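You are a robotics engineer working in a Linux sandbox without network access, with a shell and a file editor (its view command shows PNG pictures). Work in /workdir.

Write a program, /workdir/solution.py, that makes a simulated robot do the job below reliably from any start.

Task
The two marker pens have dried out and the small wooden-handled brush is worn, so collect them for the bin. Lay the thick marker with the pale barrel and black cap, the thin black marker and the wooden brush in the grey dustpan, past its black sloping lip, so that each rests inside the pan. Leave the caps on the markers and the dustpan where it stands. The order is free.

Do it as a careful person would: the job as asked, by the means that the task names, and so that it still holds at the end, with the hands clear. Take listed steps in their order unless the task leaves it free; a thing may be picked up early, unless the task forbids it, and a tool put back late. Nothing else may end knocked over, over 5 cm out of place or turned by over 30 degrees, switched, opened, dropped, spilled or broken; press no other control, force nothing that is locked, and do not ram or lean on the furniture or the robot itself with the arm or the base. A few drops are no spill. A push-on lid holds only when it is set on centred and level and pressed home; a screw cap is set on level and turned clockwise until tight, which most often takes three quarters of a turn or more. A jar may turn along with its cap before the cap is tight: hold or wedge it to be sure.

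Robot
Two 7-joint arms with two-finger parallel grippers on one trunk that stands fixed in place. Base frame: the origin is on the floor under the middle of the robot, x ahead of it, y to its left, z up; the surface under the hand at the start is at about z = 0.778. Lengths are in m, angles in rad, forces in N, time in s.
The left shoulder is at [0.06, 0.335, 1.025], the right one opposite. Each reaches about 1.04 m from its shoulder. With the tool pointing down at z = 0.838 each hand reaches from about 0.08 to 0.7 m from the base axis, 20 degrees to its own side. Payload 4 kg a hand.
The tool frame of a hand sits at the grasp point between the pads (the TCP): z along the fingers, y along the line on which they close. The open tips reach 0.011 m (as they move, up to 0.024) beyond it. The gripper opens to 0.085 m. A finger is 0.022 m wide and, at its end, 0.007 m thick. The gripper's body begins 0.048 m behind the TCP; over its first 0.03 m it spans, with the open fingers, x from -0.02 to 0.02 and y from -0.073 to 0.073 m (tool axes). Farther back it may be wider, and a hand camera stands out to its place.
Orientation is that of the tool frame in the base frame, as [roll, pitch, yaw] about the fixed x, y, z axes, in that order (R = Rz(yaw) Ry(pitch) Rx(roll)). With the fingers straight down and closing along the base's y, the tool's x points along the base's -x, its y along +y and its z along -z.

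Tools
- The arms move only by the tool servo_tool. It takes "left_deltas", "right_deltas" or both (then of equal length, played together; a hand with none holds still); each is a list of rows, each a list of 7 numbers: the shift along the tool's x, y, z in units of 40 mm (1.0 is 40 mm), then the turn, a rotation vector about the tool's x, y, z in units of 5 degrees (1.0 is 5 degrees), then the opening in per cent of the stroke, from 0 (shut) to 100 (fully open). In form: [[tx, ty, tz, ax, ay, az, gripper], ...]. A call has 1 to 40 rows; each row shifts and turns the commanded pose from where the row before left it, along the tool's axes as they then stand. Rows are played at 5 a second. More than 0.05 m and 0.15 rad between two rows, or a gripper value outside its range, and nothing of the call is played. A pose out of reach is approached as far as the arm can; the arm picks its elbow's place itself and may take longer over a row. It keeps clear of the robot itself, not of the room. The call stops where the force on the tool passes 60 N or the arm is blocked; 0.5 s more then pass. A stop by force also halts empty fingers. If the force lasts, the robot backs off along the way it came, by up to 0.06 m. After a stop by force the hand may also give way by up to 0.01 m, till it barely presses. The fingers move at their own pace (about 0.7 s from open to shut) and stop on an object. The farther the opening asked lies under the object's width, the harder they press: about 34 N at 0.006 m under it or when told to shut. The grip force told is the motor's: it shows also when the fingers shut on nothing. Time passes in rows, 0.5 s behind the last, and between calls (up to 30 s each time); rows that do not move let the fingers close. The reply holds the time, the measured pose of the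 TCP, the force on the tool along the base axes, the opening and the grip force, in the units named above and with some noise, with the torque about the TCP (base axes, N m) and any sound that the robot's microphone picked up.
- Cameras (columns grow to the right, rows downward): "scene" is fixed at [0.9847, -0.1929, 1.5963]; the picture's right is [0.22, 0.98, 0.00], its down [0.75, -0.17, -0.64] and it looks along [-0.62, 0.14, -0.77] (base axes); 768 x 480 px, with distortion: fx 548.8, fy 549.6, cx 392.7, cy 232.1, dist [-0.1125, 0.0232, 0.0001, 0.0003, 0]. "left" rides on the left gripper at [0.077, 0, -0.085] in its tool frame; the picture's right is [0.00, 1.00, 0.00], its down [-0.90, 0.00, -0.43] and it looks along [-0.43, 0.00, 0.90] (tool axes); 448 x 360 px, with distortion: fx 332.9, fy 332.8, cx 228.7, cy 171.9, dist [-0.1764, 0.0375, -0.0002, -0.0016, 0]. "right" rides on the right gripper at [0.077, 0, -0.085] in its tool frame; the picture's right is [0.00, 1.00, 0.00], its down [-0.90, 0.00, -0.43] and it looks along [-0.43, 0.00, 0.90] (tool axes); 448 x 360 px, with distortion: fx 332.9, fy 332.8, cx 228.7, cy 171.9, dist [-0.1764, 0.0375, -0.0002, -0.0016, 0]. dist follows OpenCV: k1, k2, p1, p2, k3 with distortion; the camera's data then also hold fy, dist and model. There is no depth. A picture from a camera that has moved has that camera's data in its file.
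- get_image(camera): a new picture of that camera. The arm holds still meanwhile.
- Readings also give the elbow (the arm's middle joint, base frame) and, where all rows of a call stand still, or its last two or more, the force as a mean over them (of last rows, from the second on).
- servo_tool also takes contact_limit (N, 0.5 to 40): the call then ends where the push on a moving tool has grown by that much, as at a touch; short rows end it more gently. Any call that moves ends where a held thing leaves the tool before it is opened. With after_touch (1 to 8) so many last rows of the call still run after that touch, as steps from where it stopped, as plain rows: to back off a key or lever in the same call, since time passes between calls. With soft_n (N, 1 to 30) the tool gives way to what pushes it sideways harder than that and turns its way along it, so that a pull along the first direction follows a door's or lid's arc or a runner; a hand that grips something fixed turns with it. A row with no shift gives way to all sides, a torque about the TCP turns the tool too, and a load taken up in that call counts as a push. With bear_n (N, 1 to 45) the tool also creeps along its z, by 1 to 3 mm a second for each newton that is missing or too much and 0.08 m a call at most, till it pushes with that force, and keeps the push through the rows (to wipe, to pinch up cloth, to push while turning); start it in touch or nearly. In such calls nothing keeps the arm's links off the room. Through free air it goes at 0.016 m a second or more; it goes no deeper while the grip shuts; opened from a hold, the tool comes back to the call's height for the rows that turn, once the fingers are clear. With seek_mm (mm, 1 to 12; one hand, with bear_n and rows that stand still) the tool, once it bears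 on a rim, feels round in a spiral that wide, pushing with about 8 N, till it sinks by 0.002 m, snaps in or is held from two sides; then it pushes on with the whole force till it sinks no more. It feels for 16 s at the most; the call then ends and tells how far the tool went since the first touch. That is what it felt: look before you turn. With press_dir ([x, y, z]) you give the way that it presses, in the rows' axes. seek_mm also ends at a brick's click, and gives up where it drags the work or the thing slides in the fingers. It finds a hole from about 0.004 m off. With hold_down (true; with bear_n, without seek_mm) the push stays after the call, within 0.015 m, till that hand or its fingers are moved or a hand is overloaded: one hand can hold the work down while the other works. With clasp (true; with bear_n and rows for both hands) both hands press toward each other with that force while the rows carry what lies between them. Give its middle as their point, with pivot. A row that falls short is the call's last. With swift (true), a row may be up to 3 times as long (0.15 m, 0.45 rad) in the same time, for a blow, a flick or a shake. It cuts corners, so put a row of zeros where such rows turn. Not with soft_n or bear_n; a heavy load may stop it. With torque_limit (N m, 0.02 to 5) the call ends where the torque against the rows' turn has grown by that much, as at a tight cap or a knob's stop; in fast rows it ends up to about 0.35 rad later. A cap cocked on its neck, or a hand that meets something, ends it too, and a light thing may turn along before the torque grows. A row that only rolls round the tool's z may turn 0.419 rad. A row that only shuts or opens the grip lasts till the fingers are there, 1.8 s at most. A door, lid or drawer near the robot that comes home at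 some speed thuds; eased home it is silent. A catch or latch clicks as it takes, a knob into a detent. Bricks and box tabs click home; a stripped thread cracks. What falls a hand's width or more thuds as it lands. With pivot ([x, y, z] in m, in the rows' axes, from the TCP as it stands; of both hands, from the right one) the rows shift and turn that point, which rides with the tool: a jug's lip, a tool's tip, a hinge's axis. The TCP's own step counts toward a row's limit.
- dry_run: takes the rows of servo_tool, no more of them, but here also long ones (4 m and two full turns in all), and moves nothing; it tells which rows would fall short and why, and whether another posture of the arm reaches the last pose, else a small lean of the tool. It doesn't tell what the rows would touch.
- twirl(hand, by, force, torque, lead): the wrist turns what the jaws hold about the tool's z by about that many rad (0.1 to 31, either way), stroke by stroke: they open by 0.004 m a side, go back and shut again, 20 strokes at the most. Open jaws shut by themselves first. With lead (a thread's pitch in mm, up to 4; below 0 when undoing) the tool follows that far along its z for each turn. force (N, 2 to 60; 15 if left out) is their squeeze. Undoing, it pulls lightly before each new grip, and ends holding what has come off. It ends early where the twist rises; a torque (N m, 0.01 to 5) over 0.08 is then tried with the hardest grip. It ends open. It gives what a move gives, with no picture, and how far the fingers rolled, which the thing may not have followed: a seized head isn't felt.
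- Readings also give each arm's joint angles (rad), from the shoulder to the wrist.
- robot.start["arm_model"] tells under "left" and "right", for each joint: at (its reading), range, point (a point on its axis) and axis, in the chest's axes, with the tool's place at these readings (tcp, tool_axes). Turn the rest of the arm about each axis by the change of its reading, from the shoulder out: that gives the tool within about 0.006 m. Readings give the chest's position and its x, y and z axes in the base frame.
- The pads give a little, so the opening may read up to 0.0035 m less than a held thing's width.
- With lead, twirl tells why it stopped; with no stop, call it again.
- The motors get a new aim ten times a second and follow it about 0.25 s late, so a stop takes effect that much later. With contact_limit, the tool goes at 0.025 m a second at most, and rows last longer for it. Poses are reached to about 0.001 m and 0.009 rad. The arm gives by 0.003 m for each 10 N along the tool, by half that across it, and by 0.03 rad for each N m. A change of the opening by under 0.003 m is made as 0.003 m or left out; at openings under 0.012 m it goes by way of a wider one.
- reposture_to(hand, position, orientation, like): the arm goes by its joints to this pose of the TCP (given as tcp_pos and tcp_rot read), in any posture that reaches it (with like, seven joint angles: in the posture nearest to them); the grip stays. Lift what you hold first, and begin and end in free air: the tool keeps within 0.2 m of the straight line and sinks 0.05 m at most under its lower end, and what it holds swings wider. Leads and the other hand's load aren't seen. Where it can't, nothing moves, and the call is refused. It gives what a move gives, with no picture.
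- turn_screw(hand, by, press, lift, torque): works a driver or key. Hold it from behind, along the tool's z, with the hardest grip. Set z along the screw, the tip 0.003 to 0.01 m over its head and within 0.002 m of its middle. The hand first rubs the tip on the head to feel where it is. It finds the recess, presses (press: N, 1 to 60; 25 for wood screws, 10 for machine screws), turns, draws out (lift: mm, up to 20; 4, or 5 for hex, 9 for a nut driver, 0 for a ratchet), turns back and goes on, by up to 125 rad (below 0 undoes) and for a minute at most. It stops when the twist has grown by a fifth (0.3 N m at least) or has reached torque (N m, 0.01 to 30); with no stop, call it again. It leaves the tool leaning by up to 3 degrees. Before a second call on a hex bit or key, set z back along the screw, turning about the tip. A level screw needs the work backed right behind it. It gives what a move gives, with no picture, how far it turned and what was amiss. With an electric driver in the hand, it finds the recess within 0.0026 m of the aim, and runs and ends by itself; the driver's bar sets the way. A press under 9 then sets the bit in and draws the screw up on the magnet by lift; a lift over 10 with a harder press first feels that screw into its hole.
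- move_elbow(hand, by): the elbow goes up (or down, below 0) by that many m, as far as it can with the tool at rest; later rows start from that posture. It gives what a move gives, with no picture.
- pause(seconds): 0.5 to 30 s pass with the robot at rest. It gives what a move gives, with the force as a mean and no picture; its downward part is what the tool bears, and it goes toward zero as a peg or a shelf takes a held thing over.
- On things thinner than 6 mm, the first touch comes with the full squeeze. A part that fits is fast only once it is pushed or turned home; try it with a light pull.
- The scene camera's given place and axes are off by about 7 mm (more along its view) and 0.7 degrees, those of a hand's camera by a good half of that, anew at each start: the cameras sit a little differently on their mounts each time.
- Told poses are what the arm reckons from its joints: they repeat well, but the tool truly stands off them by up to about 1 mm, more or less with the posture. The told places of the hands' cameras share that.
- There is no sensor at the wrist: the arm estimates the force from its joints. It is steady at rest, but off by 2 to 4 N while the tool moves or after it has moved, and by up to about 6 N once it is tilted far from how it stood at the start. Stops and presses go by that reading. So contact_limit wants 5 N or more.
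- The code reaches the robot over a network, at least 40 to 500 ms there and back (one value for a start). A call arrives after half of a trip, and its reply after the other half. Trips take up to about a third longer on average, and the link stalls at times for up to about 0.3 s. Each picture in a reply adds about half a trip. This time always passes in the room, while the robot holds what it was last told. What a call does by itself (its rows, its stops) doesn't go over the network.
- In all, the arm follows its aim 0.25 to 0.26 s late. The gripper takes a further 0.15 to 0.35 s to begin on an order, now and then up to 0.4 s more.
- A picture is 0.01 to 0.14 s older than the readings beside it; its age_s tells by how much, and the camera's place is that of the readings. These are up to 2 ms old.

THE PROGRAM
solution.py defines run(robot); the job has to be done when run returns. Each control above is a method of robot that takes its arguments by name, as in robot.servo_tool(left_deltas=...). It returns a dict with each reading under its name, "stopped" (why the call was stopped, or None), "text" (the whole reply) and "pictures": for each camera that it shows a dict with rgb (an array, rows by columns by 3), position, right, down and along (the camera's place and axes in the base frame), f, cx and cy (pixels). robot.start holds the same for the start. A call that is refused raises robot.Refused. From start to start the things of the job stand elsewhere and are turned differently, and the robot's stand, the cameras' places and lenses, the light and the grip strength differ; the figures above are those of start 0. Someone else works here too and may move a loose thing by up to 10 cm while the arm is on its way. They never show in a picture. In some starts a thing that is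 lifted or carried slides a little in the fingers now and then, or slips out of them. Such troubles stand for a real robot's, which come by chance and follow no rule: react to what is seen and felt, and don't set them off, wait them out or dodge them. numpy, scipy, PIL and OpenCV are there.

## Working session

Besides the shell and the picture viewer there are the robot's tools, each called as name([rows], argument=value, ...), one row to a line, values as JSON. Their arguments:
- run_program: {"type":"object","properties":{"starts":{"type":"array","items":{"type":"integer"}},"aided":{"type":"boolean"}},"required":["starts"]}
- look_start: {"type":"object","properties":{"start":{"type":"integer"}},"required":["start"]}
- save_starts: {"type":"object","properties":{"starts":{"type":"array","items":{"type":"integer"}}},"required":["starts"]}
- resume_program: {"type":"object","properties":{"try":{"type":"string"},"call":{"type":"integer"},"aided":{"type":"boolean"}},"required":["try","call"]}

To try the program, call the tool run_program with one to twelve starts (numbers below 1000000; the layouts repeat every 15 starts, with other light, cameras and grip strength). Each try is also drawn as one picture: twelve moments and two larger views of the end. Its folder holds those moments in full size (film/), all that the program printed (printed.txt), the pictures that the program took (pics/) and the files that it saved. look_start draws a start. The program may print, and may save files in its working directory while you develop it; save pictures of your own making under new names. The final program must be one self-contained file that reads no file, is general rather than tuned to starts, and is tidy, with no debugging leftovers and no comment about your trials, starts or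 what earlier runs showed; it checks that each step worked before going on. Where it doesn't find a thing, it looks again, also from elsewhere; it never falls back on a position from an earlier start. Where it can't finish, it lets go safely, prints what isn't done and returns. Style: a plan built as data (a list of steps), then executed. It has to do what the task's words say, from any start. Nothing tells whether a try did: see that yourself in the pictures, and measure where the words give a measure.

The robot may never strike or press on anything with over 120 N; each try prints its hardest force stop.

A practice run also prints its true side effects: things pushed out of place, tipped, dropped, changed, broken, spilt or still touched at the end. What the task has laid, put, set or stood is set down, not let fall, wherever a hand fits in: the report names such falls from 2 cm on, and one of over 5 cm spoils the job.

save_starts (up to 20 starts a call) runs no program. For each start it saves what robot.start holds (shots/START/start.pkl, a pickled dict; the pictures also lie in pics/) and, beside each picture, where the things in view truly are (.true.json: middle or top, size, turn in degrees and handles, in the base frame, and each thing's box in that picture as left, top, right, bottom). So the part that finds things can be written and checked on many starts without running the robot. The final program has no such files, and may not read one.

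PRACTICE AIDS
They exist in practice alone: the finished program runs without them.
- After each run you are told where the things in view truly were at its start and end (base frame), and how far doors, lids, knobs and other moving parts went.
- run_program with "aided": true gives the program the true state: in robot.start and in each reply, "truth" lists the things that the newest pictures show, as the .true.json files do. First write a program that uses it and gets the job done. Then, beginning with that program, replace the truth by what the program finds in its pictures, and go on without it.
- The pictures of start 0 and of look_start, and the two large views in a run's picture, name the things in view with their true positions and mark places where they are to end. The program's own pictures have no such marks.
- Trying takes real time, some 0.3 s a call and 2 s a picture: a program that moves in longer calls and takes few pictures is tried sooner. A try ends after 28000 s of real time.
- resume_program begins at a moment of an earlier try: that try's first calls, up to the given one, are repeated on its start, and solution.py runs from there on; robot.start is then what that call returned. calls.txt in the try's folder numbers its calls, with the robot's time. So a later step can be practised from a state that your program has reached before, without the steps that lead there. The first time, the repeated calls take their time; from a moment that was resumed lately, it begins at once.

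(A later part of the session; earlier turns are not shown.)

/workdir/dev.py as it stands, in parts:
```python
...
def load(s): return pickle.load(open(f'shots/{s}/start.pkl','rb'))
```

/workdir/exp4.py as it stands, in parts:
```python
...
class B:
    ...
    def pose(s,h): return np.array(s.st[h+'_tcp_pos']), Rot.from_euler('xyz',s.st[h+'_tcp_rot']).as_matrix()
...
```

resume_program(try="004_start13", call=3)

```text
start 13: the program ran to its end; ended at 9 s after 3 calls; force stops 0; side effects: none; picture: runs/005_start13/film.png
truly, at the start (base frame, m): thick marker middle [0.652, 0.105, 0.779], turned 6.0 degrees; dustpan top [0.402, -0.227, 0.777], turned 88.0 degrees; thin marker middle [0.652, 0.184, 0.777], turned -124.0 degrees; suede brush middle [0.444, 0.095, 0.786], turned -3.0 degrees; flask cap middle [0.653, 0.322, 0.976], turned -91.0 degrees; bottle cap middle [0.668, 0.227, 0.944], turned -91.0 degrees; vacuum flask middle [0.653, 0.322, 0.869], turned -91.0 degrees; drinking bottle middle [0.668, 0.227, 0.858], turned -91.0 degrees; mobile phone middle [0.498, 0.201, 0.777], turned -75.0 degrees; thin marker cap middle [0.611, 0.213, 0.779], turned -124.0 degrees; earbud case lid middle [0.601, 0.138, 0.79], turned to -0.0 degrees (shut 0.0, open 105.0); thick marker cap middle [0.647, 0.154, 0.781], turned 6.0 degrees; earbud case middle [0.601, 0.137, 0.778], turned -91.0 degrees; peanut middle [0.75, 0.268, 0.778], turned 48.0 degrees; peanut middle [0.758, 0.237, 0.778], turned -20.0 degrees; dustpan middle [0.401, -0.265, 0.804], turned 88.0 degrees
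truly, at the end (base frame, m): thick marker middle [0.652, 0.105, 0.779], turned 6.0 degrees; dustpan top [0.402, -0.227, 0.777], turned 88.0 degrees; thin marker middle [0.652, 0.184, 0.777], turned -124.0 degrees; suede brush middle [0.444, 0.095, 0.786], turned -3.0 degrees; bottle cap middle [0.668, 0.227, 0.944], turned -91.0 degrees; flask cap middle [0.653, 0.322, 0.976], turned -91.0 degrees; mobile phone middle [0.498, 0.201, 0.777], turned -75.0 degrees; drinking bottle middle [0.668, 0.227, 0.858], turned -91.0 degrees; earbud case lid middle [0.601, 0.138, 0.79], turned to -0.0 degrees (shut 0.0, open 105.0); earbud case middle [0.601, 0.137, 0.778], turned -91.0 degrees; thin marker cap middle [0.611, 0.213, 0.779], turned -124.0 degrees; vacuum flask middle [0.653, 0.322, 0.869], turned -91.0 degrees; thick marker cap middle [0.647, 0.154, 0.781], turned 6.0 degrees; top boot upper from the left pile of two middle [0.465, -0.622, 0.847]; bottom boot upper from the left pile of two middle [0.466, -0.622, 0.838]; leather offcut middle [0.341, -0.752, 0.773], turned -101.0 degrees
truly, parts that move: earbud case lid turns from 0 (shut) to 105 (open) degrees: -0 at the start, -0 to -0 on the way, -0 at the end
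time_s: 4.8
left_tcp_pos: [0.5346, 0.328, 1.0134]
left_tcp_rot: [-3.14, 0.002, -3.142]
left_force: [1.2, 1.3, -1.2]
left_moment: [-0.22, 0.27, 0.07]
left_grip_width: 0.0853
left_grasp_force: 0.1
left_joint angles: [0.644, 0.579, 1.094, 1.454, -0.518, 1.417, -2.681]
left_elbow: [0.2531, 0.1961, 1.374]
right_tcp_pos: [0.2499, -0.6211, 1.1507]
right_tcp_rot: [-3.138, -0.002, 1.92]
right_force: [0.9, 0.8, 0.3]
right_mome
None
time_s: 7.2 left_tcp_pos: [0.4396, 0.1205, 1.1205] left_tcp_rot: [-3.141, -0.133, 3.14] left_force: [1.9, 1.8, -1.5] left_moment: [-0.32, 0.36, 0.04] left_grip_width: 0.0853 left_grasp_force: 0.1 left_joint angles: [1.15, 0.635, 1.431, 1.183, -0.637, 1.932, -3.06] left_elbow: [0.174, 0.1019, 1.36] right_tcp_pos: [0.25, -0.6207, 
None
time_s: 8.2 left_tcp_pos: [0.4568, 0.1215, 1.1148] left_tcp_rot: [3.126, -0.126, -2.991] left_force: [1.2, 0.9, -0.1] left_moment: [-0.22, 0.29, -0.05] left_grip_width: 0.0853 left_grasp_force: 0.1 left_joint angles: [1.112, 0.791, 1.669, 1.154, -0.829, 2.053, -3.063] left_elbow: [0.206, 0.0631, 1.3161] left hand out of reach, a
None
time_s: 9.0 left_tcp_pos: [0.4582, 0.1229, 1.1129] left_tcp_rot: [3.131, -0.12, -2.977] left_force: [2.2, 1.4, -0.5] left_moment: [-0.19, 0.44, 0.0] left_grip_width: 0.0853 left_grasp_force: 0.1 left_joint angles: [1.112, 0.799, 1.689, 1.164, -0.843, 2.051, -3.061] left_elbow: [0.2071, 0.0609, 1.314] left hand out of reach, appr
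```

```bash
cd /workdir; ls . runs; python3 -c "
from dev import *
for s in range(20):
    d=load(s); print(s,d['left_joint angles'],d['right_joint angles'])
ims=[]
for s in (2,6,8,10):
    L=pickle.load(open(f'runs/004_start{s}/log.pkl','rb'))
    if s==2: print([(t,c) for t,c,r in L])
    ims.append(np.hstack([cv2.resize(L[i][2]['pictures'][L[i][1]]['rgb'][:,:,::-1],None,fx=.7,fy=.7,interpolation=cv2.INTER_AREA) for i in (3,4,6,8,10)]))
cv2.imwrite('v/a.png',np.vstack(ims))
"
```

```text
.:
cal.py
cal9.pkl
dev.py
exp4.py
exp_head.py
m1.py
mont.py
pics
runs
shots
solution.py
start0
v

runs:
002_start9
003_start9
004_start1
004_start10
004_start13
004_start14
004_start2
004_start3
004_start4
004_start5
004_start6
004_start8
005_start13
0 [0.068, 0.314, -0.529, 1.497, 0.159, 1.374, 2.534] [-0.304, 0.497, -0.885, 1.447, 0.386, 1.379, 2.55]
1 [-0.19, 0.461, -0.698, 1.454, 0.298, 1.335, 2.615] [-0.316, 0.312, -0.951, 1.51, 0.255, 1.45, 2.498]
2 [-0.658, 0.613, -1.447, 1.422, 0.607, 1.621, 2.414] [-0.068, 0.29, -0.693, 1.351, 0.185, 1.566, 2.538]
3 [0.063, 0.288, -0.543, 1.328, 0.147, 1.566, 2.557] [-0.106, 0.291, -0.7, 1.501, 0.188, 1.419, 2.539]
4 [-0.005, 0.267, -0.572, 1.426, 0.143, 1.491, 2.58] [-0.049, 0.33, -0.737, 1.318, 0.22, 1.576, 2.482]
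5 [-0.468, 0.387, -0.894, 1.496, 0.304, 1.407, 2.702] [0.113, 0.33, -0.553, 1.292, 0.173, 1.564, 2.499]
6 [-0.578, 0.496, -1.192, 1.435, 0.461, 1.517, 2.546] [0.11, 0.396, -0.597, 1.459, 0.223, 1.353, 2.423]
7 [-0.072, 0.279, -0.642, 1.51, 0.168, 1.408, 2.562] [-0.22, 0.545, -0.874, 1.388, 0.414, 1.4, 2.487]
8 [-0.106, 0.281, -0.342, 1.47, 0.094, 1.408, 2.902] [0.374, 0.415, -0.316, 1.342, 0.127, 1.403, 2.452]
9 [-0.094, 0.038, -0.319, 1.567, 0.014, 1.536, 2.916] [0.01, 0.351, -0.675, 1.403, 0.218, 1.463, 2.461]
10 [-0.253, 0.314, -0.552, 1.501, 0.166, 1.374, 2.831] [0.183, 0.389, -0.518, 1.4, 0.192, 1.401, 2.44]
11 [0.061, 0.347, -0.618, 1.372, 0.199, 1.485, 2.473] [-0.445, 0.41, -0.892, 1.515, 0.323, 1.374, 2.67]
12 [0.058, 0.578, -0.637, 1.246, 0.335, 1.422, 2.478] [-0.607, 0.283, -1.189, 1.56, 0.262, 1.477, 2.552]
13 [0.644, 0.579, 1.094, 1.454, -0.518, 1.417, -2.681] [-0.098, 0.262, -0.674, 1.388, 0.162, 1.548, 2.576]
14 [-0.026, 0.358, -0.36, 1.459, 0.126, 1.347, 2.803] [0.176, 0.353, -0.506, 1.283, 0.169, 1.548, 2.48]
15 [0.22, 0.342, -0.429, 1.316, 0.14, 1.513, 2.506] [-0.682, 0.548, -1.375, 1.431, 0.538, 1.588, 2.492]
16 [-0.532, 0.667, -1.349, 1.477, 0.651, 1.506, 2.335] [-0.211, 0.545, -0.883, 1.36, 0.417, 1.428, 2.484]
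17 [-0.475, 0.635, -1.312, 1.377, 0.613, 1.578, 2.365] [0.14, 0.384, -0.545, 1.459, 0.201, 1.354, 2.443]
18 [-0.382, 0.353, -1.075, 1.511, 0.311, 1.459, 2.438] [-0.253, 0.517, -0.885, 1.381, 0.396, 1.426, 2.519]
19 [-0.661, 0.445, -1.491, 1.491, 0.445, 1.607, 2.339] [-0.024, 0.265, -0.597, 1.382, 0.148, 1.539, 2.58]
[('start', 'scene'), ('start', 'right'), ('start', 'left'), ('survey', 'right'), ('survey', 'left'), ('survey', 'scene'), ('survey', 'left'), ('hover', 'left'), ('hover', 'left'), ('held', 'left'), ('overpan', 'left'), ('placed', 'left'), ('hover', 'left'), ('hover', 'left'), ('held', 'left'), ('overpan', 'left'), ('placed', 'left')]
```

View /workdir/v/a.png

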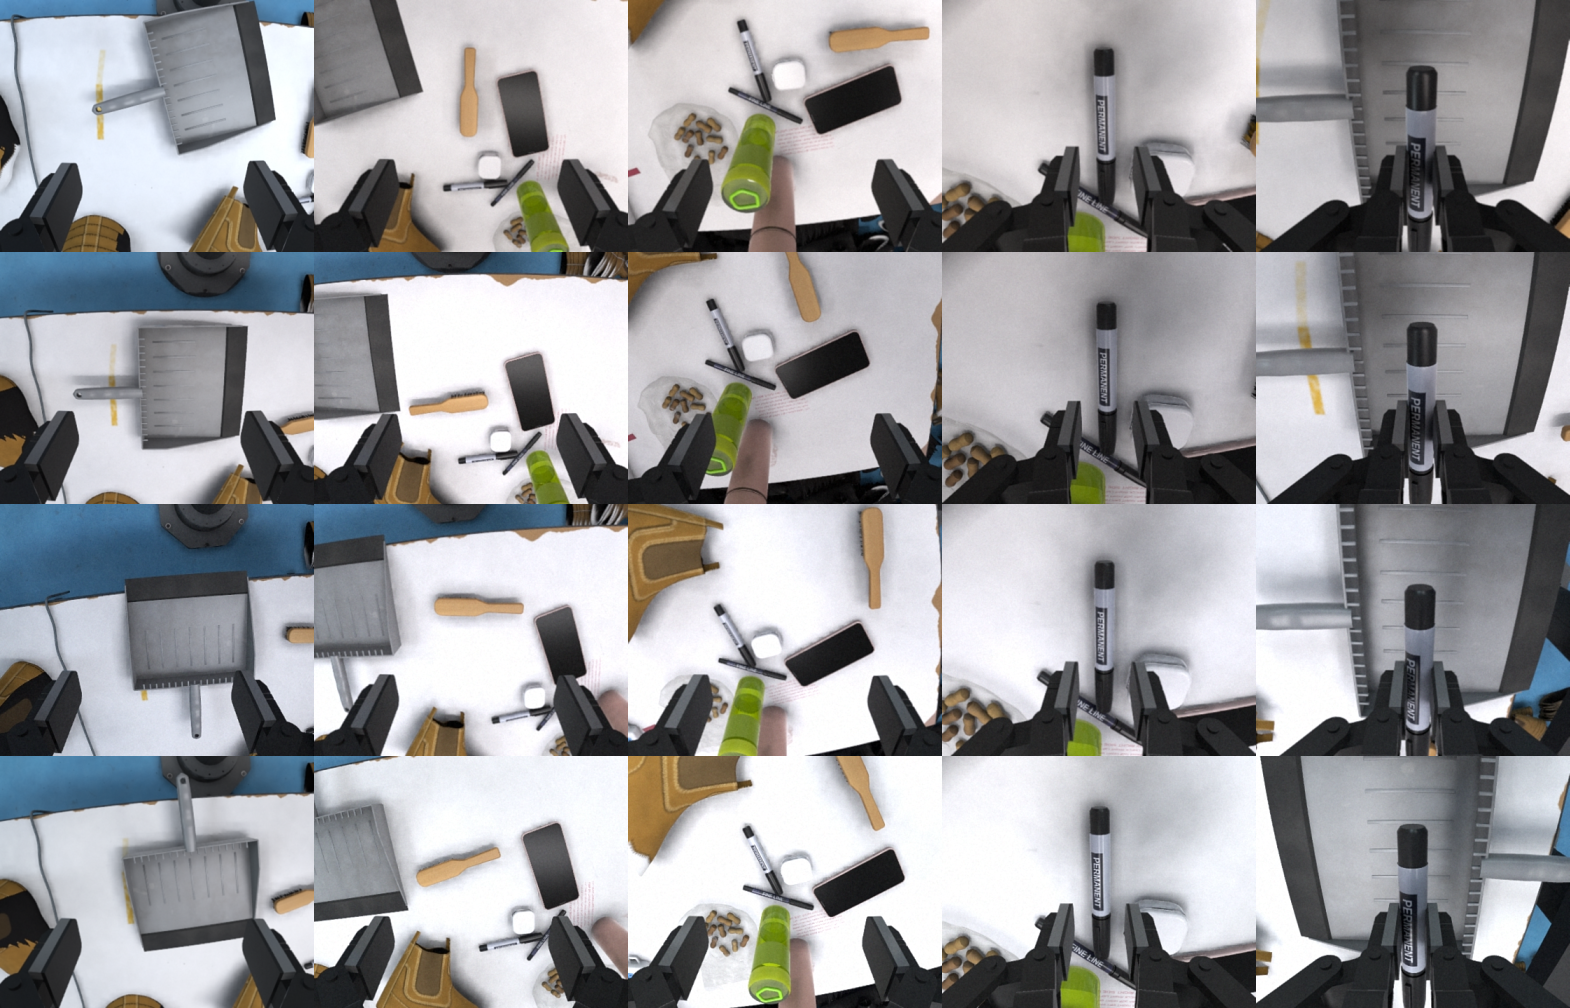

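```bash
cd /workdir; mkdir -p src; cat > src/a_shapes.py <<'E'
"""Lay the thick marker, the thin marker and the wooden brush in the dustpan.

The things are found by fitting simple solid models to the edges in the pictures; the same fit
corrects the cameras' mounts and gives the table's height. Grips, places and ways are chosen for
their clearance from everything seen. PLAN, at the end of the file, lists the steps.
"""
import itertools
from dataclasses import dataclass, field, replace
from functools import cached_property, lru_cache

import cv2
import numpy as np
from scipy.spatial import ConvexHull, cKDTree
from scipy.spatial.transform import Rotation

UP = np.array([0.0, 0.0, 1.0])


def wrap(angle):
    return (angle + np.pi) % (2 * np.pi) - np.pi


def heading(yaw):
    return np.array([np.cos(yaw), np.sin(yaw), 0.0])


def rotation(roll, pitch, yaw):
    (cr, cp, cy), (sr, sp, sy) = np.cos([roll, pitch, yaw]), np.sin([roll, pitch, yaw])
    return np.array([[cy * cp, cy * sp * sr - sy * cr, cy * sp * cr + sy * sr],
                     [sy * cp, sy * sp * sr + cy * cr, sy * sp * cr - cy * sr],
                     [-sp, cp * sr, cp * cr]])


# ---------------------------------------------------------------- what the things look like

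# Colours are kept as lightness, warmth and greenness, relative to the white of the table.
OPPONENT = np.array([[1 / 3, 1 / 3, 1 / 3], [1, 0, -1], [-0.5, 1, -0.5]], np.float32)
TABLE, WHITE, BLACK, PALE, GREY, RUBBER, WOOD, GREEN, PINK = np.array(
    [[0.86, 0, 0], [1.04, 0, 0], [0.17, 0, 0], [0.75, -0.07, 0], [0.5, 0, 0], [0.24, 0, 0],
     [0.66, 0.42, 0.01], [0.45, 0.35, 0.28], [0.58, 0.2, -0.08]])


def block(xs, ys, zs):
    return np.array(list(itertools.product(xs, ys, zs)))


def slab(outline, zs):
    """A prism whose outline is given as (x, half width) pairs."""
    return np.array([(x, side * y, z) for x, y in outline for side in (-1, 1) for z in zs])


def rod(stations):
    """A round body along x, given as (x, radius) pairs."""
    turns = np.linspace(0, 2 * np.pi, 16, endpoint=False)
    return np.array([(x, r * np.cos(a), r * np.sin(a)) for x, r in stations for a in turns])


def tile(half_x, half_y, corner, zs):
    """A prism whose outline is a rectangle with round corners."""
    return slab([(end * (half_x - corner + corner * np.cos(a)), half_y - corner + corner * np.sin(a))
                 for end in (-1, 1) for a in np.linspace(0, np.pi / 2, 4)], zs)


@dataclass(eq=False)
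class Shape:
    """A kind of thing: convex parts as (corners, colour), and how it is searched for and held."""
    name: str
    parts: list
    planes: tuple              # heights over the table at which its outline is searched for
    cell: float                # the search's grid
    period: float = 2 * np.pi  # the turn after which it looks the same
    key: tuple = (1, 0, 0)     # the mix of colour channels in which it stands out
    rolls: tuple = (0.0,)      # the ways it can lie
    grips: tuple = ()          # places along it for the fingers, the best first

    @cached_property
    def corners(self):
        return np.vstack([corners for corners, _ in self.parts])

    @cached_property
    def skin(self):
        """Points about 4 mm apart all over the surface."""
        points = []
        for corners, _ in self.parts:
            for a, b, c in corners[ConvexHull(corners).simplices]:
                u, v = np.meshgrid(*(np.linspace(0, 1, int(np.linalg.norm(e - a) / 0.003) + 2) for e in (b, c)))
                inside = u + v <= 1.0001
                points.append(a + np.outer(u[inside], b - a) + np.outer(v[inside], c - a))
        points = np.vstack(points)
        return points[np.unique(np.round(points / 0.004), axis=0, return_index=True)[1]]

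    def rest_height(self, roll):
        return -(self.corners @ rotation(roll, 0, 0)[2]).min()


# The pan's x runs from the handle to the lip; its origin lies under the middle of its floor.
PAN_BACK, PAN_LIP, PAN_SIDE, PAN_FLOOR = -0.082, 0.088, 0.12, 0.0035
PAN_WALL = [(-0.085, 0), (-0.085, 0.05), (-0.03, 0.05), (0.121, 0.006), (0.121, 0)]
PAN = Shape("dustpan", [
    (block((-0.085, PAN_LIP), (-0.1225, 0.1225), (0, 0.0025)), GREY),
    (np.vstack([block((PAN_LIP, 0.1325), (-0.1225, 0.1225), (0, 0.001)),
                block((0.091,), (-0.1225, 0.1225), (0.006,))]), RUBBER),
    (block((-0.085, PAN_BACK), (-0.1225, 0.1225), (0, 0.05)), GREY),
    (block((PAN_BACK, -0.071), (-0.1, 0.1), (0.044, 0.049)), GREY),
    *[(np.array([(x, side * y, z) for x, z in PAN_WALL for y in (PAN_SIDE, 0.1225)]), GREY) for side in (-1, 1)],
    (rod([(-0.126, 0.004), (-0.118, 0.009), (-0.05, 0.011), (0, 0.01)]) @ rotation(0, 0.13, 0).T
     + [-0.085, 0, 0.039], GREY)], planes=(0.004,), cell=0.006)
THICK = Shape("thick marker", [
    (rod([(-0.0695, 0.0062), (-0.051, 0.007)]), BLACK),
    (rod([(-0.051, 0.0069), (0.019, 0.0069)]), PALE),
    (rod([(0.019, 0.0083), (0.055, 0.0083), (0.069, 0.007)]), BLACK)],
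    planes=(0.008,), cell=0.003, grips=(-0.005, -0.015, -0.025, -0.035, -0.045, 0.035, 0.045))
THIN = Shape("thin marker", [
    (rod([(-0.07, 0.0046), (0.0215, 0.005)]), BLACK),
    (rod([(0.0215, 0.006), (0.058, 0.006), (0.07, 0.005)]), BLACK)],
    planes=(0.006,), cell=0.003, grips=(0.0, -0.012, -0.024, -0.036, -0.048, 0.034, 0.042, 0.05))
BRUSH = Shape("brush", [
    (slab([(-0.08, 0.007), (-0.077, 0.0093), (-0.016, 0.0078)], (0.003, 0.013)), WOOD),
    (slab([(-0.016, 0.0078), (0.004, 0.0157), (0.068, 0.0157), (0.076, 0.0115), (0.08, 0.004)],
          (0.003, 0.013)), WOOD),
    (block((0.006, 0.072), (-0.012, 0.012), (-0.014, 0.003)), BLACK)],
    planes=(0.02,), cell=0.004, key=(0, 1, 0), rolls=(0.0, np.pi, np.pi / 2, -np.pi / 2),
    grips=(0.018, 0.03, 0.045, -0.03))
PHONE = Shape("phone", [(tile(0.0815, 0.038, 0.01, (0, 0.01)), BLACK)], planes=(0.009,), cell=0.005, period=np.pi)
CASE = Shape("earbud case", [(tile(0.025, 0.023, 0.013, (0, 0.022)), WHITE)],
             planes=(0.02,), cell=0.003, period=np.pi, key=(3, 0, 0))
BOTTLE = Shape("bottle", [(rod([(0, 0.028), (0.18, 0.029)])[:, ::-1], GREEN)],
               planes=(0.01, 0.05, 0.09, 0.13, 0.17), cell=0.007, period=0, key=(0, 0, 2))
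FLASK = Shape("flask", [(rod([(0, 0.0315), (0.231, 0.0315)])[:, ::-1], PINK)],
              planes=(0.01, 0.06, 0.11, 0.16, 0.22), cell=0.007, period=0, key=(0, 0.3, -4))
WANTED = (THICK, THIN, BRUSH)
SHAPES = (PAN, BOTTLE, FLASK, PHONE, CASE) + WANTED


@dataclass(eq=False)
class Thing:
    """A shape at one place: its pose is x, y, z, roll, pitch, yaw."""
    shape: Shape
    pose: np.ndarray
    sightings: list = field(default_factory=list)

    @property
    def position(self):
        return self.pose[:3]

    @property
    def axes(self):
        return rotation(*self.pose[3:])

    def to_base(self, points):
        return np.asarray(points) @ self.axes.T + self.position

    def to_own(self, points):
        return (points - self.position) @ self.axes

    def offset_from(self, other):
        """How far its points lie from those of the same shape elsewhere, at the most."""
        period = self.shape.period
        turn = abs((self.pose[5] - other.pose[5] + period / 2) % period - period / 2) if period else 0
        if self.shape is CASE:
            turn = 0
        return np.linalg.norm((self.position - other.position)[:2]) + turn * min(self.shape.corners[:, 0].max(), 0.08)


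def thing_at(shape, position, axes):
    return Thing(shape, np.r_[position, Rotation.from_matrix(axes).as_euler("xyz")])


# ---------------------------------------------------------------- the shape of a hand

STROKE = 0.085
WRIST_LENGTH, UPPER_ARM, FOREARM = 0.3095, 0.421, 0.3143


def fingertip(gap):
    """How far the fingers reach beyond the TCP; they swing on links as they open."""
    return 0.0245 - 0.0575 + np.sqrt(0.0575 ** 2 - (gap / 2 - 0.005) ** 2)


def hand_boxes(gap):
    """The hand as x, y and z ranges in tool axes, each mirrored in y. The first two are the finger."""
    y, z = gap / 2, fingertip(gap)
    return np.array([
        [(-0.011, 0.011), (y, y + 0.007), (z - 0.0375, z)],
        [(-0.008, 0.008), (y, y + 0.0135), (z - 0.04, z - 0.005)],
        [(-0.014, 0.014), (y, y + 0.031), (z - 0.055, z - 0.039)],
        [(-0.02, 0.02), (0, y / 2 + 0.053), (z - 0.075, z - 0.053)],
        [(-0.02, 0.02), (0, 0.067 + 0.14 * y), (-0.104, z - 0.072)],
        [(-0.055, -0.03), (0, 0.017), (-0.122, -0.085)],
        [(0.03, 0.098), (0, 0.014), (-0.127, -0.083)],
        [(0.03, 0.073), (0, 0.047), (-0.167, -0.14)]])


def mirrored(boxes):
    return [block(xs, side * ys, zs) for xs, ys, zs in boxes for side in (-1, 1)]
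E
cat > src/b_vision.py <<'E'


# ---------------------------------------------------------------- seeing

class View:
    """One picture, freed of distortion and colour cast, with the robot masked out."""
    MARGIN = 20

    def __init__(self, camera, picture, readings, mount, table):
        self.camera, self.mount, self.readings = camera, mount, readings
        self.told_position = np.array(picture["position"], float)
        self.told_axes = np.column_stack([picture[key] for key in ("right", "down", "along")])
        rgb = np.asarray(picture["rgb"], np.float32)
        lens = np.array([[picture["f"], 0, picture["cx"]],
                         [0, picture.get("fy", picture["f"]), picture["cy"]], [0, 0, 1]])
        self.lens = lens + np.outer([self.MARGIN, self.MARGIN, 0], UP)
        size = (rgb.shape[1] + 2 * self.MARGIN, rgb.shape[0] + 2 * self.MARGIN)
        maps = cv2.initUndistortRectifyMap(lens, np.array(picture.get("dist", np.zeros(5)), float), None,
                                           self.lens, size, cv2.CV_32FC1)
        self.frame = cv2.remap(np.ones(rgb.shape[:2], np.uint8), *maps, cv2.INTER_NEAREST)
        self.clear = cv2.erode(self.frame & ~self.robot_mask(), np.ones((5, 5), np.uint8))
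        rgb = cv2.GaussianBlur(cv2.remap(rgb, *maps, cv2.INTER_CUBIC, borderMode=cv2.BORDER_REPLICATE), (0, 0), 0.6)
        self.colour = (rgb / self.white(rgb, table)) @ OPPONENT.T
        self.remount()

    def remount(self):
        """Take over the present estimate of how the camera sits on its mount."""
        self.position = self.told_position + self.told_axes @ self.mount[:3]
        self.axes = self.told_axes @ Rotation.from_rotvec(self.mount[3:]).as_matrix()

    def tool(self, hand):
        return np.array(self.readings[hand + "_tcp_pos"]), rotation(*self.readings[hand + "_tcp_rot"])

    def to_camera(self, points):
        return (points - self.position) @ self.axes

    def project(self, points):
        seen = self.to_camera(points)
        return seen[..., :2] / np.maximum(seen[..., 2:], 0.01) * np.diag(self.lens)[:2] + self.lens[:2, 2]

    def robot_mask(self):
        self.remount()
        mask = np.zeros_like(self.frame)
        for hand in ("left", "right"):
            position, axes = self.tool(hand)
            boxes = hand_boxes(self.readings[hand + "_grip_width"])
            bodies = [corners @ axes.T + position for corners in mirrored(boxes[:4] if hand == self.camera else boxes)]
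            if hand != self.camera:
                joints = [position - 0.13 * axes[:, 2], position - WRIST_LENGTH * axes[:, 2],
                          np.array(self.readings[hand + "_elbow"])]
                ball = rod([(-0.03, 0.04), (0, 0.05), (0.03, 0.04)])[:, ::-1]
                bodies += [np.vstack([a + ball, b + ball]) for a, b in zip(joints, joints[1:])]
            for body in bodies:
                if self.to_camera(body)[:, 2].min() > 0.02:
                    cv2.fillConvexPoly(mask, cv2.convexHull(self.project(body).astype(np.int32)), 1)
        return cv2.dilate(mask, np.ones((7, 7) if self.mount.any() else (21, 21), np.uint8))

    def white(self, rgb, table):
        """The colour of the table in this picture."""
        pixels = self.project(block(np.arange(0.25, 0.9, 0.008), np.arange(-0.65, 0.6, 0.008), [table]))
        pixels = np.round(pixels[pick(self.clear, pixels) > 0]).astype(int)
        colours = rgb[pixels[:, 1], pixels[:, 0]] if len(pixels) > 50 else rgb[self.clear > 0]
        level = colours.min(axis=1)
        low, high = np.percentile(level, [75, 97])
        return np.maximum(np.median(colours[(level >= max(low, 0.85 * high)) & (level <= high)], axis=0), 1)

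    def from_above(self, image, height, cell):
        """An image of this view laid onto a level plane; columns run along x and rows along y of AREA."""
        plane = np.column_stack([[cell, 0, 0], [0, cell, 0], np.r_[AREA[0], height] - self.position])
        size = tuple(int(n) for n in (AREA[1] - AREA[0]) / cell)
        return cv2.warpPerspective(image, self.lens @ self.axes.T @ plane, size,
                                   flags=cv2.INTER_LINEAR | cv2.WARP_INVERSE_MAP)


AREA = np.array([[0.18, -0.66], [0.99, 0.66]])


def pick(image, pixels):
    """The values at these pixels, zero outside the image."""
    u, v = np.round(pixels[..., 0]).astype(int), np.round(pixels[..., 1]).astype(int)
    inside = (u >= 0) & (u < image.shape[1]) & (v >= 0) & (v < image.shape[0])
    return image[v * inside, u * inside] * inside


@dataclass
class Edges:
    """Points on a thing's outlines (own frame), their normals in the picture, and the colours either side."""
    points: np.ndarray
    normals: np.ndarray
    inner: np.ndarray
    outer: np.ndarray
    visible: float


def expected_edges(view, thing, others, mask):
    """Paint the things from the lowest part up, and keep the outlines of one of them that stay in sight."""
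    parts = [(owner, corners, owner.to_base(corners), colour)
             for owner in (thing, *others) for corners, colour in owner.shape.parts]
    ceiling = min(placed[:, 2].min() for _, _, placed, _ in parts) + 0.1
    parts.sort(key=lambda part: min(part[2][:, 2].max(), ceiling)
               - 0.001 * np.linalg.norm(part[2].mean(axis=0)[:2] - view.position[:2]))
    labels = np.zeros_like(mask)
    points, normals, own = [], [], []
    for label, (owner, corners, placed, _) in enumerate(parts, 1):
        pixels = view.project(placed)
        ring = cv2.convexHull(pixels.astype(np.float32), returnPoints=False)[:, 0]
        cv2.fillConvexPoly(labels, np.round(pixels[ring] * 4).astype(np.int32), label, shift=2)
        if owner is thing:
            ring = np.r_[ring, ring[0]]
            sides = np.diff(pixels[ring], axis=0)
            lengths = np.linalg.norm(sides, axis=1) + 1e-9
            marks = np.r_[0, np.cumsum(lengths)]
            at = np.arange(0, marks[-1], max(2.0, marks[-1] / 150))
            side = np.searchsorted(marks, at, side="right") - 1
            share = ((at - marks[side]) / lengths[side])[:, None]
            points.append(corners[ring[side]] * (1 - share) + corners[ring[side + 1]] * share)
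            normals.append(sides[side, ::-1] * [1, -1] / lengths[side, None])
            own.append(np.full(len(at), label))
    points, normals, own = np.vstack(points), np.vstack(normals), np.concatenate(own)
    pixels = view.project(thing.to_base(points))
    inside, outside = pick(labels, pixels - 1.2 * normals), pick(labels, pixels + 2.2 * normals)
    colours = np.array([TABLE] + [colour for _, _, _, colour in parts])
    foreign = np.array([False] + [owner is not thing for owner, _, _, _ in parts])
    in_sight = (pick(mask, pixels) > 0) & ~(foreign[inside] & (inside > own))
    keep = in_sight & (inside == own) & (outside < own)
    keep &= np.linalg.norm(colours[own] - colours[outside], axis=1) > 0.15
    return Edges(points[keep], normals[keep], colours[own[keep]], colours[outside[keep]], in_sight.mean())


def trace_edges(view, thing, edges, reach):
    """Look along each normal for the expected step in colour: where it lies and how well it matches."""
    steps = np.arange(-reach - 3, reach + 3.1, 0.5)
    pixels = view.project(thing.to_base(edges.points))
    line = (pixels[:, None] + steps[:, None] * edges.normals[:, None]).astype(np.float32)
    profile = cv2.remap(view.colour, line[..., 0], line[..., 1], cv2.INTER_LINEAR, borderMode=cv2.BORDER_REPLICATE)
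    change = edges.outer - edges.inner
    level = np.einsum("nsc,nc->ns", profile, change / (change ** 2).sum(axis=1, keepdims=True))
    slope = level[:, 4:] - level[:, :-4]
    offsets = steps[2:-2]
    best = np.argmax(slope * (1 - 0.4 * (offsets / reach) ** 2) - 9 * (abs(offsets) > reach), axis=1)
    rows = np.arange(len(best))
    before, peak, after = (slope[rows, best + k] for k in (-1, 0, 1))
    shift = offsets[best] + np.clip(0.25 * (after - before) / np.maximum(2 * peak - before - after, 1e-3), -0.3, 0.3)
    stray = np.linalg.norm((profile[rows, best - 2] - edges.inner) / [0.3, 0.2, 0.1], axis=1)
    match = np.clip((peak - 0.08) / 0.17, 0, 1) * np.clip(3 - 2 * stray, 0, 1)
    return pixels + shift[:, None] * edges.normals, match


@dataclass
class Sighting:
    """The edges of a thing as one view shows them, and where that view alone puts it."""
    view: View
    thing: Thing
    edges: Edges
    pixels: np.ndarray = None
    match: np.ndarray = None
    score: float = 0.0

    def equations(self, thing, spread):
        """Weighted misfits in pixels, with their derivatives by the thing's pose and by the camera's mount."""
        view, normals = self.view, self.edges.normals
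        points = thing.to_base(self.edges.points)
        seen = view.to_camera(points)
        misfit = ((view.project(points) - self.pixels) * normals).sum(axis=1)
        across = normals * np.diag(view.lens)[:2] / seen[:, 2:]
        by_seen = np.column_stack([across, -(across * seen[:, :2]).sum(axis=1) / seen[:, 2]])
        by_shift = by_seen @ view.axes.T
        turn_axes = np.column_stack([thing.axes[:, 0], heading(thing.pose[5] + np.pi / 2), UP])
        by_pose = np.hstack([by_shift, np.cross(points - thing.position, by_shift) @ turn_axes])
        by_mount = np.hstack([-by_seen, np.cross(by_seen, seen)])
        weight = np.sqrt(self.match / (1 + (misfit / spread) ** 2) * min(1, 40 / len(misfit)))
        return misfit * weight, by_pose * weight[:, None], by_mount * weight[:, None]

    @property
    def evidence(self):
        return (self.score - 0.5) * self.edges.visible ** 2


# How far a fit may shift and turn a pose from its guess.
LYING = np.array([0.02, 0.02, 1e-5, 1e-5, 1e-5, 0.3])
UNSURE = np.array([0.02, 0.02, 0.003, 1e-5, 1e-5, 0.3])
LOOSE = np.array([0.02, 0.02, 0.01, 1e-5, 0.2, 0.3])


def sight(view, guess, others, freedom, reaches=(7, 4, 2.5), mask=None):
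    """Fit a thing to one view, from a guess; the score says how much of its outline is there, on all sides."""
    thing = Thing(guess.shape, guess.pose.copy())
    for reach in (*reaches, 1.5):
        sighting = Sighting(view, thing, expected_edges(view, thing, others, view.clear if mask is None else mask))
        if len(sighting.edges.points) < 12:
            sighting.edges.visible = 0.0
            return sighting
        sighting.pixels, sighting.match = trace_edges(view, thing, sighting.edges, reach)
        if sighting.match.mean() < 0.25:
            return sighting
        for spread in (reach, reach / 3):
            misfit, by_pose, _ = sighting.equations(thing, spread)
            thing.pose -= np.linalg.solve(by_pose.T @ by_pose + np.diag(freedom ** -2),
                                          by_pose.T @ misfit + (thing.pose - guess.pose) / freedom ** 2)
    along = np.diff(view.project(thing.to_base([[0, 0, 0], [0.01, 0, 0]])), axis=0)[0]
    facing = np.arctan2(*sighting.edges.normals.T[::-1]) - np.arctan2(*along[::-1])
    quarter = np.round(facing / (np.pi / 2)) % 4
    sides = [sighting.match[quarter == k].mean() for k in np.unique(quarter)]
    sighting.score = (np.mean(sides) + sighting.match.mean()) / 2
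    return sighting


def band_pass(image):
    return image - cv2.GaussianBlur(image, (0, 0), 2.5)


@lru_cache(maxsize=None)
def templates(shape, roll):
    """The shape from above at each of its headings."""
    half = int(np.linalg.norm(shape.corners[:, :2], axis=1).max() / shape.cell) + 7
    drawn = []
    for yaw in np.arange(0, shape.period + 1e-6, np.radians(7.49)):
        image = np.full((8 * half + 4, 8 * half + 4), TABLE @ shape.key, np.float32)
        parts = [(corners @ rotation(roll, 0, yaw).T, colour) for corners, colour in shape.parts]
        for corners, colour in sorted(parts, key=lambda part: part[0][:, 2].max()):
            pixels = np.round(4 * (corners[:, :2] / shape.cell + half) + 1.5).astype(np.int32)
            cv2.fillConvexPoly(image, cv2.convexHull(pixels), float(colour @ shape.key))
        image = band_pass(cv2.resize(image, None, fx=0.25, fy=0.25, interpolation=cv2.INTER_AREA))
        drawn.append((yaw, image / abs(image).sum()))
    return drawn


def guesses(view, shape, table, count=4):
    """The places on the table where this view looks most like the shape."""
    clear = view.clear.astype(np.float32)
    keyed = cv2.GaussianBlur(view.colour @ np.float32(shape.key), (0, 0), 250 * shape.cell) * clear
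    total, cover = (sum(view.from_above(image, table + height, shape.cell) for height in shape.planes)
                    for image in (keyed, clear))
    seen = (cover > max(0.9, 0.35 * len(shape.planes))).astype(np.float32)
    if not seen.any():
        return
    level = total / np.maximum(cover, 0.1) * seen
    around = cv2.GaussianBlur(level, (0, 0), 2.5) / np.maximum(cv2.GaussianBlur(seen, (0, 0), 2.5), 1e-3)
    left, top, width, height = cv2.boundingRect(seen.astype(np.uint8))
    signal = (np.tanh((level - around) / 0.15) * seen)[top:top + height, left:left + width]
    for roll in shape.rolls:
        drawn = templates(shape, roll)
        fits = np.array([cv2.filter2D(signal, -1, image, borderType=cv2.BORDER_CONSTANT) for _, image in drawn])
        best = fits.max(axis=0)
        for _ in range(count if roll == 0 else count // 2):
            row, column = np.unravel_index(np.argmax(best), best.shape)
            if best[row, column] < 0.1:
                break
            cv2.circle(best, (int(column), int(row)), int(0.025 / shape.cell), 0, -1)
            x, y = AREA[0] + shape.cell * np.array([left + column, top + row])
            yaw = drawn[np.argmax(fits[:, row, column])][0]
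            for flip in (0, np.pi) if shape in (THICK, THIN) else (0,):
                yield Thing(shape, np.array([x, y, table + shape.rest_height(roll), roll, 0, yaw + flip]))
E
cat > build.sh <<'E'
cat src/[a-z]_*.py > ${1:-sol_dev.py}
E
sh build.sh; cat >> dev.py <<'E'
NAMES={'thick marker':'thick marker','thin marker':'thin marker','suede brush':'brush','mobile phone':'phone','earbud case':'earbud case','drinking bottle':'bottle','vacuum flask':'flask'}
def truth_of(things,T=None):
    T={} if T is None else T
    for t in things:
        if 'top' in t and t['name']=='dustpan': T['dustpan']=np.r_[t['top'][:2],t['top'][2]-.005,np.radians(t['yaw'])]
        n=NAMES.get(t['name'])
        if not n: continue
        c=np.array(t['centre']); y=np.radians(t['yaw'])
        if 'marker' in n:
            cap=[u for u in things if u['name']==n+' cap']
            if not cap: continue
            d=np.array(cap[0]['centre'])-c; y0=np.arctan2(d[1],d[0]); y=min((y+np.pi/2,y-np.pi/2),key=lambda a:-np.cos(a-y0))
            if np.cos(y-y0)<.995: y=y0
            c=c+.005*np.array([np.cos(y),np.sin(y),0])
        if n in('phone','earbud case'): y+=np.pi/2
        if n in('phone','earbud case','bottle','flask'): c[2]=t['foot_top_z'][0]
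        T[n]=np.r_[c,y]
    return T
def show(view,sightings,scale=2):
    import sol_dev as S
    im=np.clip(view.colour@np.linalg.inv(S.OPPONENT).T*220,0,255)[:,:,::-1]*(.6+.4*view.clear[...,None])
    im=cv2.resize(im.astype('u1'),None,fx=scale,fy=scale,interpolation=cv2.INTER_CUBIC)
    for s in sightings:
        if s.match is None: continue
        for p,m in zip(view.project(s.thing.to_base(s.edges.points)),s.match):
            cv2.circle(im,tuple(int(round(v)) for v in (p+.5)*scale-.5),1 if scale>1 else 0,(0,int(255*m),int(255*(1-m))),-1)
    return im
E
cat > t1.py <<'E'
from dev import *; import sol_dev as S, time
V=pickle.load(open('cal9.pkl','rb')); L=[r for t,c,r in pickle.load(open('runs/003_start9/log.pkl','rb')) if c=='left']
T=truth_of(L[0]['truth']); m=np.array([-0.00090474,0.0014966,0.00346663,-0.0021426,-0.0016908,-0.00631256])
th=[S.Thing(s,np.r_[T[s.name][:3],0,0,T[s.name][3]]) for s in S.SHAPES]; ims=[]
for i in (1,3,6,21):
    v=S.View('left',L[i]['pictures']['left'],L[i],m,.781); t0=time.time()
    ss=[S.sight(v,t,[o for o in th if o is not t],S.LYING) for t in th]
    g=L[i]['left_grip_width']; F=S.Shape('f',[(c,S.BLACK) for c in S.mirrored(S.hand_boxes(g)[:1])],(),0); O=S.Shape('f',[(c,S.BLACK) for c in S.mirrored(S.hand_boxes(g)[1:3])],(),0)
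    f=S.thing_at(F,*v.tool('left')); sf=S.sight(v,f,[S.thing_at(O,*v.tool('left'))],np.array([.005]*3+[1e-5]*3),mask=v.frame); print('fingers',np.round(1000*f.to_own(sf.thing.position),1),sf.score)
    print(i,round(time.time()-t0,2),[(s.thing.shape.name,round(s.score,2),round(s.edges.visible,2),np.round(1000*(s.thing.pose-t.pose)[:2],1).tolist()) for s,t in zip(ss,th) if s.edges.visible>.3])
    ims.append(show(v,ss+[sf],1.5))
cv2.imwrite('v/a.png',np.vstack([np.hstack(ims[:2]),np.hstack(ims[2:])]))
E
python3 t1.py | sed 's/np.float64//g'
```

```text
fingers [ 0.2  0.5 -0.6] 0.6511260728164399
1 0.03 [('dustpan', (0.86), (0.85), [0.5, 0.8])]
fingers [ 0.2  0.2 -0.6] 0.6822324458388309
3 0.05 [('dustpan', (0.65), (0.92), [0.3, 2.2]), ('phone', (0.97), (0.83), [0.8, 2.4]), ('earbud case', (0.52), (0.79), [2.6, 0.4]), ('thick marker', (0.86), (0.76), [-6.0, 0.6]), ('thin marker', (1.0), (0.67), [4.2, 4.5]), ('brush', (0.68), (1.0), [1.0, 1.3])]
fingers [ 0.1  0.6 -3.6] 0.40891655952078415
6 0.03 [('dustpan', (0.72), (0.87), [1.5, 1.5])]
fingers [ 0.6  0.  -0.4] 0.7465261229839677
21 0.05 [('bottle', (0.31), (0.8), [0.4, 1.0]), ('phone', (1.0), (0.66), [-3.7, 2.3]), ('earbud case', (0.89), (1.0), [1.9, 0.5]), ('thick marker', (0.98), (1.0), [0.8, -0.9]), ('thin marker', (0.97), (1.0), [1.7, 0.7])]
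```

View /workdir/v/a.png

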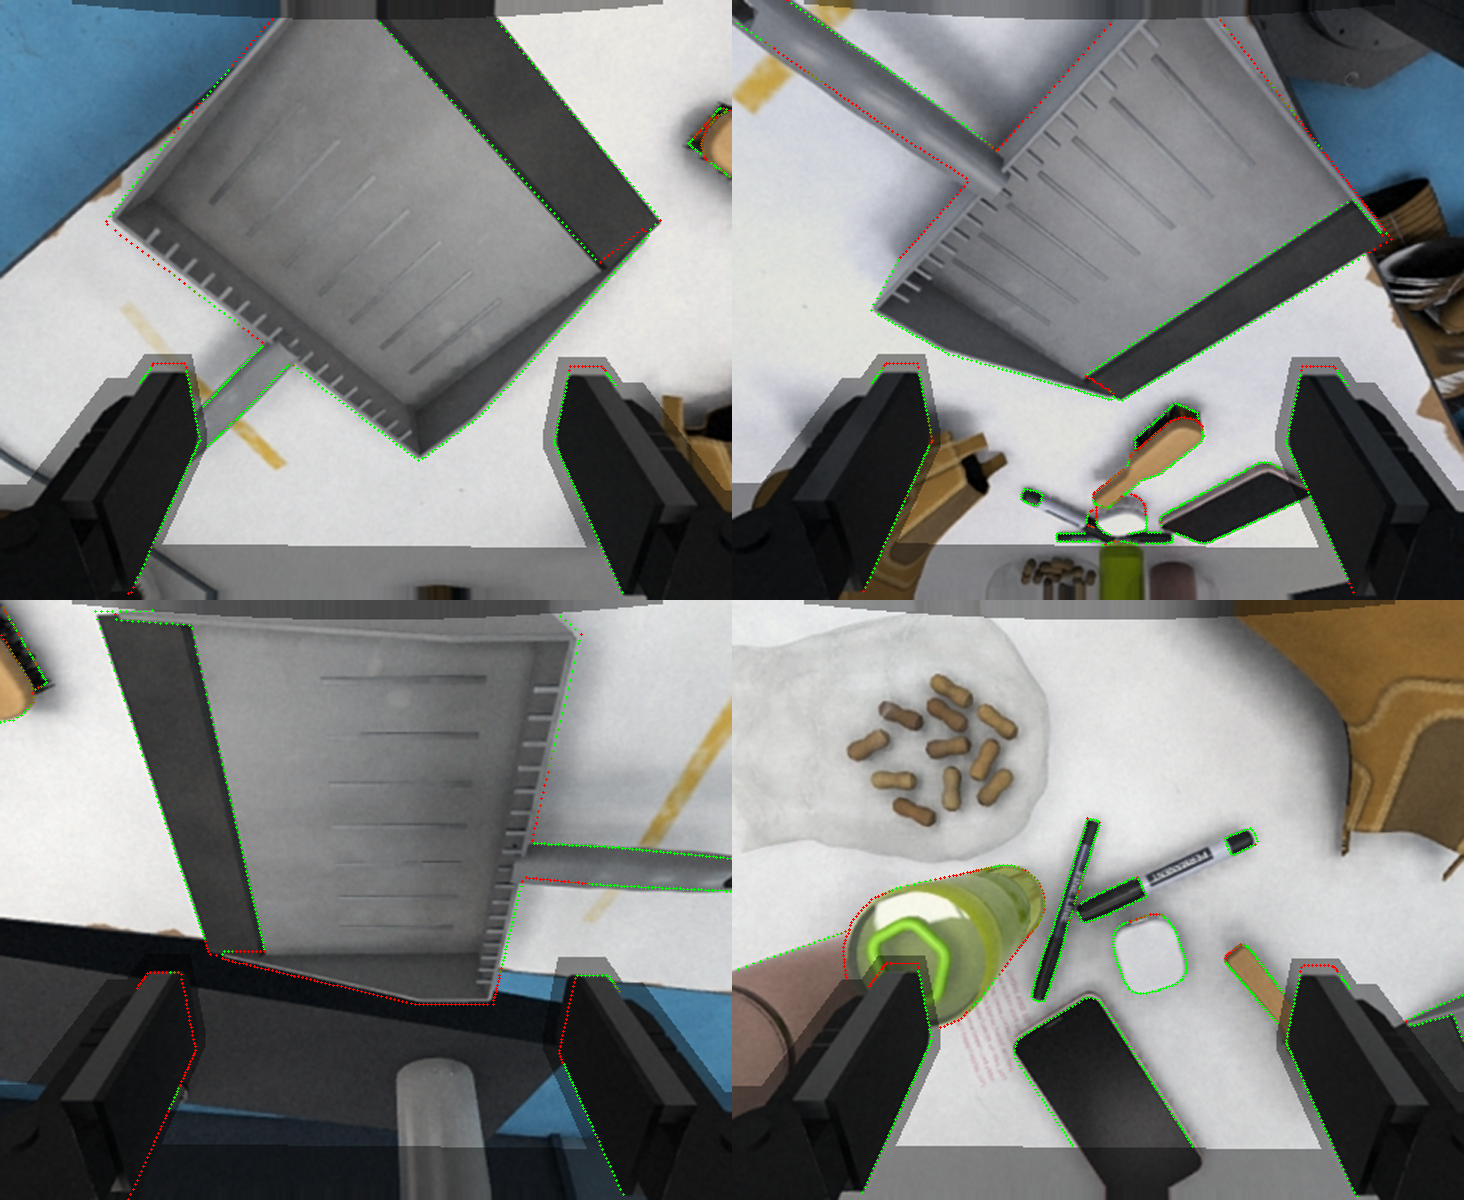

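```bash
cd /workdir; cat > t2.py <<'E'
from dev import *; import sol_dev as S, time
from scipy.optimize import minimize
L=[r for t,c,r in pickle.load(open('runs/003_start9/log.pkl','rb')) if c=='left']
T=truth_of(L[0]['truth']); m=np.array([-0.00090474,0.0014966,0.00346663,-0.0021426,-0.0016908,-0.00631256])
V=[S.View('left',r['pictures']['left'],r,m,.781) for r in L]
def cost(v,t,o,mask,reach=5):
    e=S.expected_edges(v,t,o,mask); p,mt=S.trace_edges(v,t,e,reach); d=((v.project(t.to_base(e.points))-p)*e.normals).sum(1)
    return (mt*np.log1p((d/.7)**2)).sum()/mt.sum()
def pan(x):
    bx,h,knee,fx,fz,lip,lz,front,w,hz,ha,hr,px,py,yaw=x/1000
    W=[(bx,0),(bx,h),(knee,h),(fx,fz),(fx,0)]
    sh=S.Shape('p',[(S.block((bx,lip),(-w,w),(0,.0025)),S.GREY),(np.vstack([S.block((lip,front),(-w,w),(0,.001)),S.block((lip+.003,),(-w,w),(lz,))]),S.RUBBER),(S.block((bx,bx+.003),(-w,w),(0,h)),S.GREY),*[(np.array([(x,s*y,z) for x,z in W for y in (w-.0025,w)]),S.GREY) for s in(-1,1)],(S.rod([(-0.126, 0.004), (-0.118, hr-.002), (-0.05, hr), (0, hr-.001)])@S.rotation(0,ha*10,0).T+[bx,0,hz],S.GREY)],(),0)
    t=S.Thing(sh,np.r_[T['dustpan'][:3]+[px,0,0],0,0,T['dustpan'][3]+yaw*5])
    return np.mean([cost(v,t,[],v.clear) for v in V[1:9]])
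def descend(f,x):
    x=np.array(x,float); b=f(x); print(b)
    for st in (2,1,1,.5,.5,.25):
        for i in range(len(x)):
            for s in(st,-st):
                while True:
                    y=x.copy(); y[i]+=s; c=f(y)
                    if c<b-1e-4: x,b=y,c
                    else: break
    print(b,x)
descend(pan,[-85,50,-30,121,6,88,6,132.5,122.5,39,13,11,0,0,0])
def pads(x):
    hw,th,tip,cr,y0,dx,dy=x/1000; c=[]
    for v in V[-7:-1]:
        g=v.readings['left_grip_width']
        p=S.tile(.02,hw,cr,(g/2+y0,g/2+y0+th))[:,[1,2,0]]+[0,0,S.fingertip(g)+tip-.02]
        F=S.Shape('f',[(p*[1,s,1]+[dx,dy,0],S.BLACK) for s in(-1,1)],(),0); O=S.Shape('f',[(c,S.BLACK) for c in S.mirrored(S.hand_boxes(g)[1:3])],(),0)
        c.append(cost(v,S.thing_at(F,*v.tool('left')),[S.thing_at(O,*v.tool('left'))],v.frame))
    return np.mean(c)
descend(pads,[11,7,0,5,0,0,0])
C={}
for s in (1,2,3,4,5,6,8,10,14):
    LL=pickle.load(open(f'runs/004_start{s}/log.pkl','rb')); T=truth_of(LL[0][2]['truth'])
    th=[S.Thing(q,np.r_[T[q.name][:3],0,0,T[q.name][3]]) for q in S.SHAPES]
    for _,c,r in LL[:9]:
        v=S.View(c,r['pictures'][c],r,np.zeros(6),T['dustpan'][2])
        for t in th:
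            g=S.sight(v,t,[],S.UNSURE,(12,7,4,2.5))
            if g.score>.3 and g.edges.visible>.6:
                p=(g.pixels-2*g.edges.normals).astype('f4'); col=cv2.remap(v.colour,p[None,:,0],p[None,:,1],1)[0]
                for a,b in zip(g.edges.inner,col): C.setdefault((t.shape.name,a[0]),[]).append(b)
for k,c in C.items(): print(k,np.round(np.percentile(c,[5,50,95],axis=0).T,2).tolist())
E
python3 t2.py | sed 's/np.float64//g'
```

```text
1.9697604791874757
1.2661329461737902 [-80.25  52.5  -28.   126.5    6.    89.     8.   133.5  122.5   40.25
  11.75  12.5    0.     0.     1.  ]
0.9556888599570144
0.5125880006308879 [11.    6.5  -0.75  4.75  0.    0.    0.25]
('dustpan', (0.24)) [[0.18, 0.22, 0.28], [-0.03, -0.01, 0.01], [-0.01, -0.0, 0.01]]
('dustpan', (0.5)) [[0.24, 0.42, 0.59], [-0.04, -0.02, 0.0], [-0.01, -0.0, 0.01]]
('bottle', (0.45)) [[0.33, 0.43, 0.55], [0.06, 0.22, 0.34], [0.04, 0.17, 0.23]]
('phone', (0.17)) [[0.08, 0.18, 0.37], [-0.01, 0.01, 0.02], [-0.02, -0.01, 0.0]]
('earbud case', (1.04)) [[0.53, 0.98, 1.04], [-0.03, -0.0, 0.04], [-0.02, -0.0, 0.01]]
('thick marker', (0.17)) [[0.1, 0.17, 0.47], [-0.05, -0.01, 0.0], [-0.01, -0.0, 0.0]]
('thin marker', (0.17)) [[0.14, 0.24, 0.45], [-0.08, -0.03, 0.0], [-0.04, -0.01, 0.0]]
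('brush', (0.17)) [[0.1, 0.19, 0.32], [-0.01, 0.02, 0.1], [-0.01, -0.0, 0.0]]
('brush', (0.66)) [[0.38, 0.58, 0.7], [0.21, 0.31, 0.36], [-0.0, 0.01, 0.02]]
('flask', (0.58)) [[0.31, 0.54, 0.89], [0.03, 0.09, 0.25], [-0.1, -0.03, 0.19]]
```

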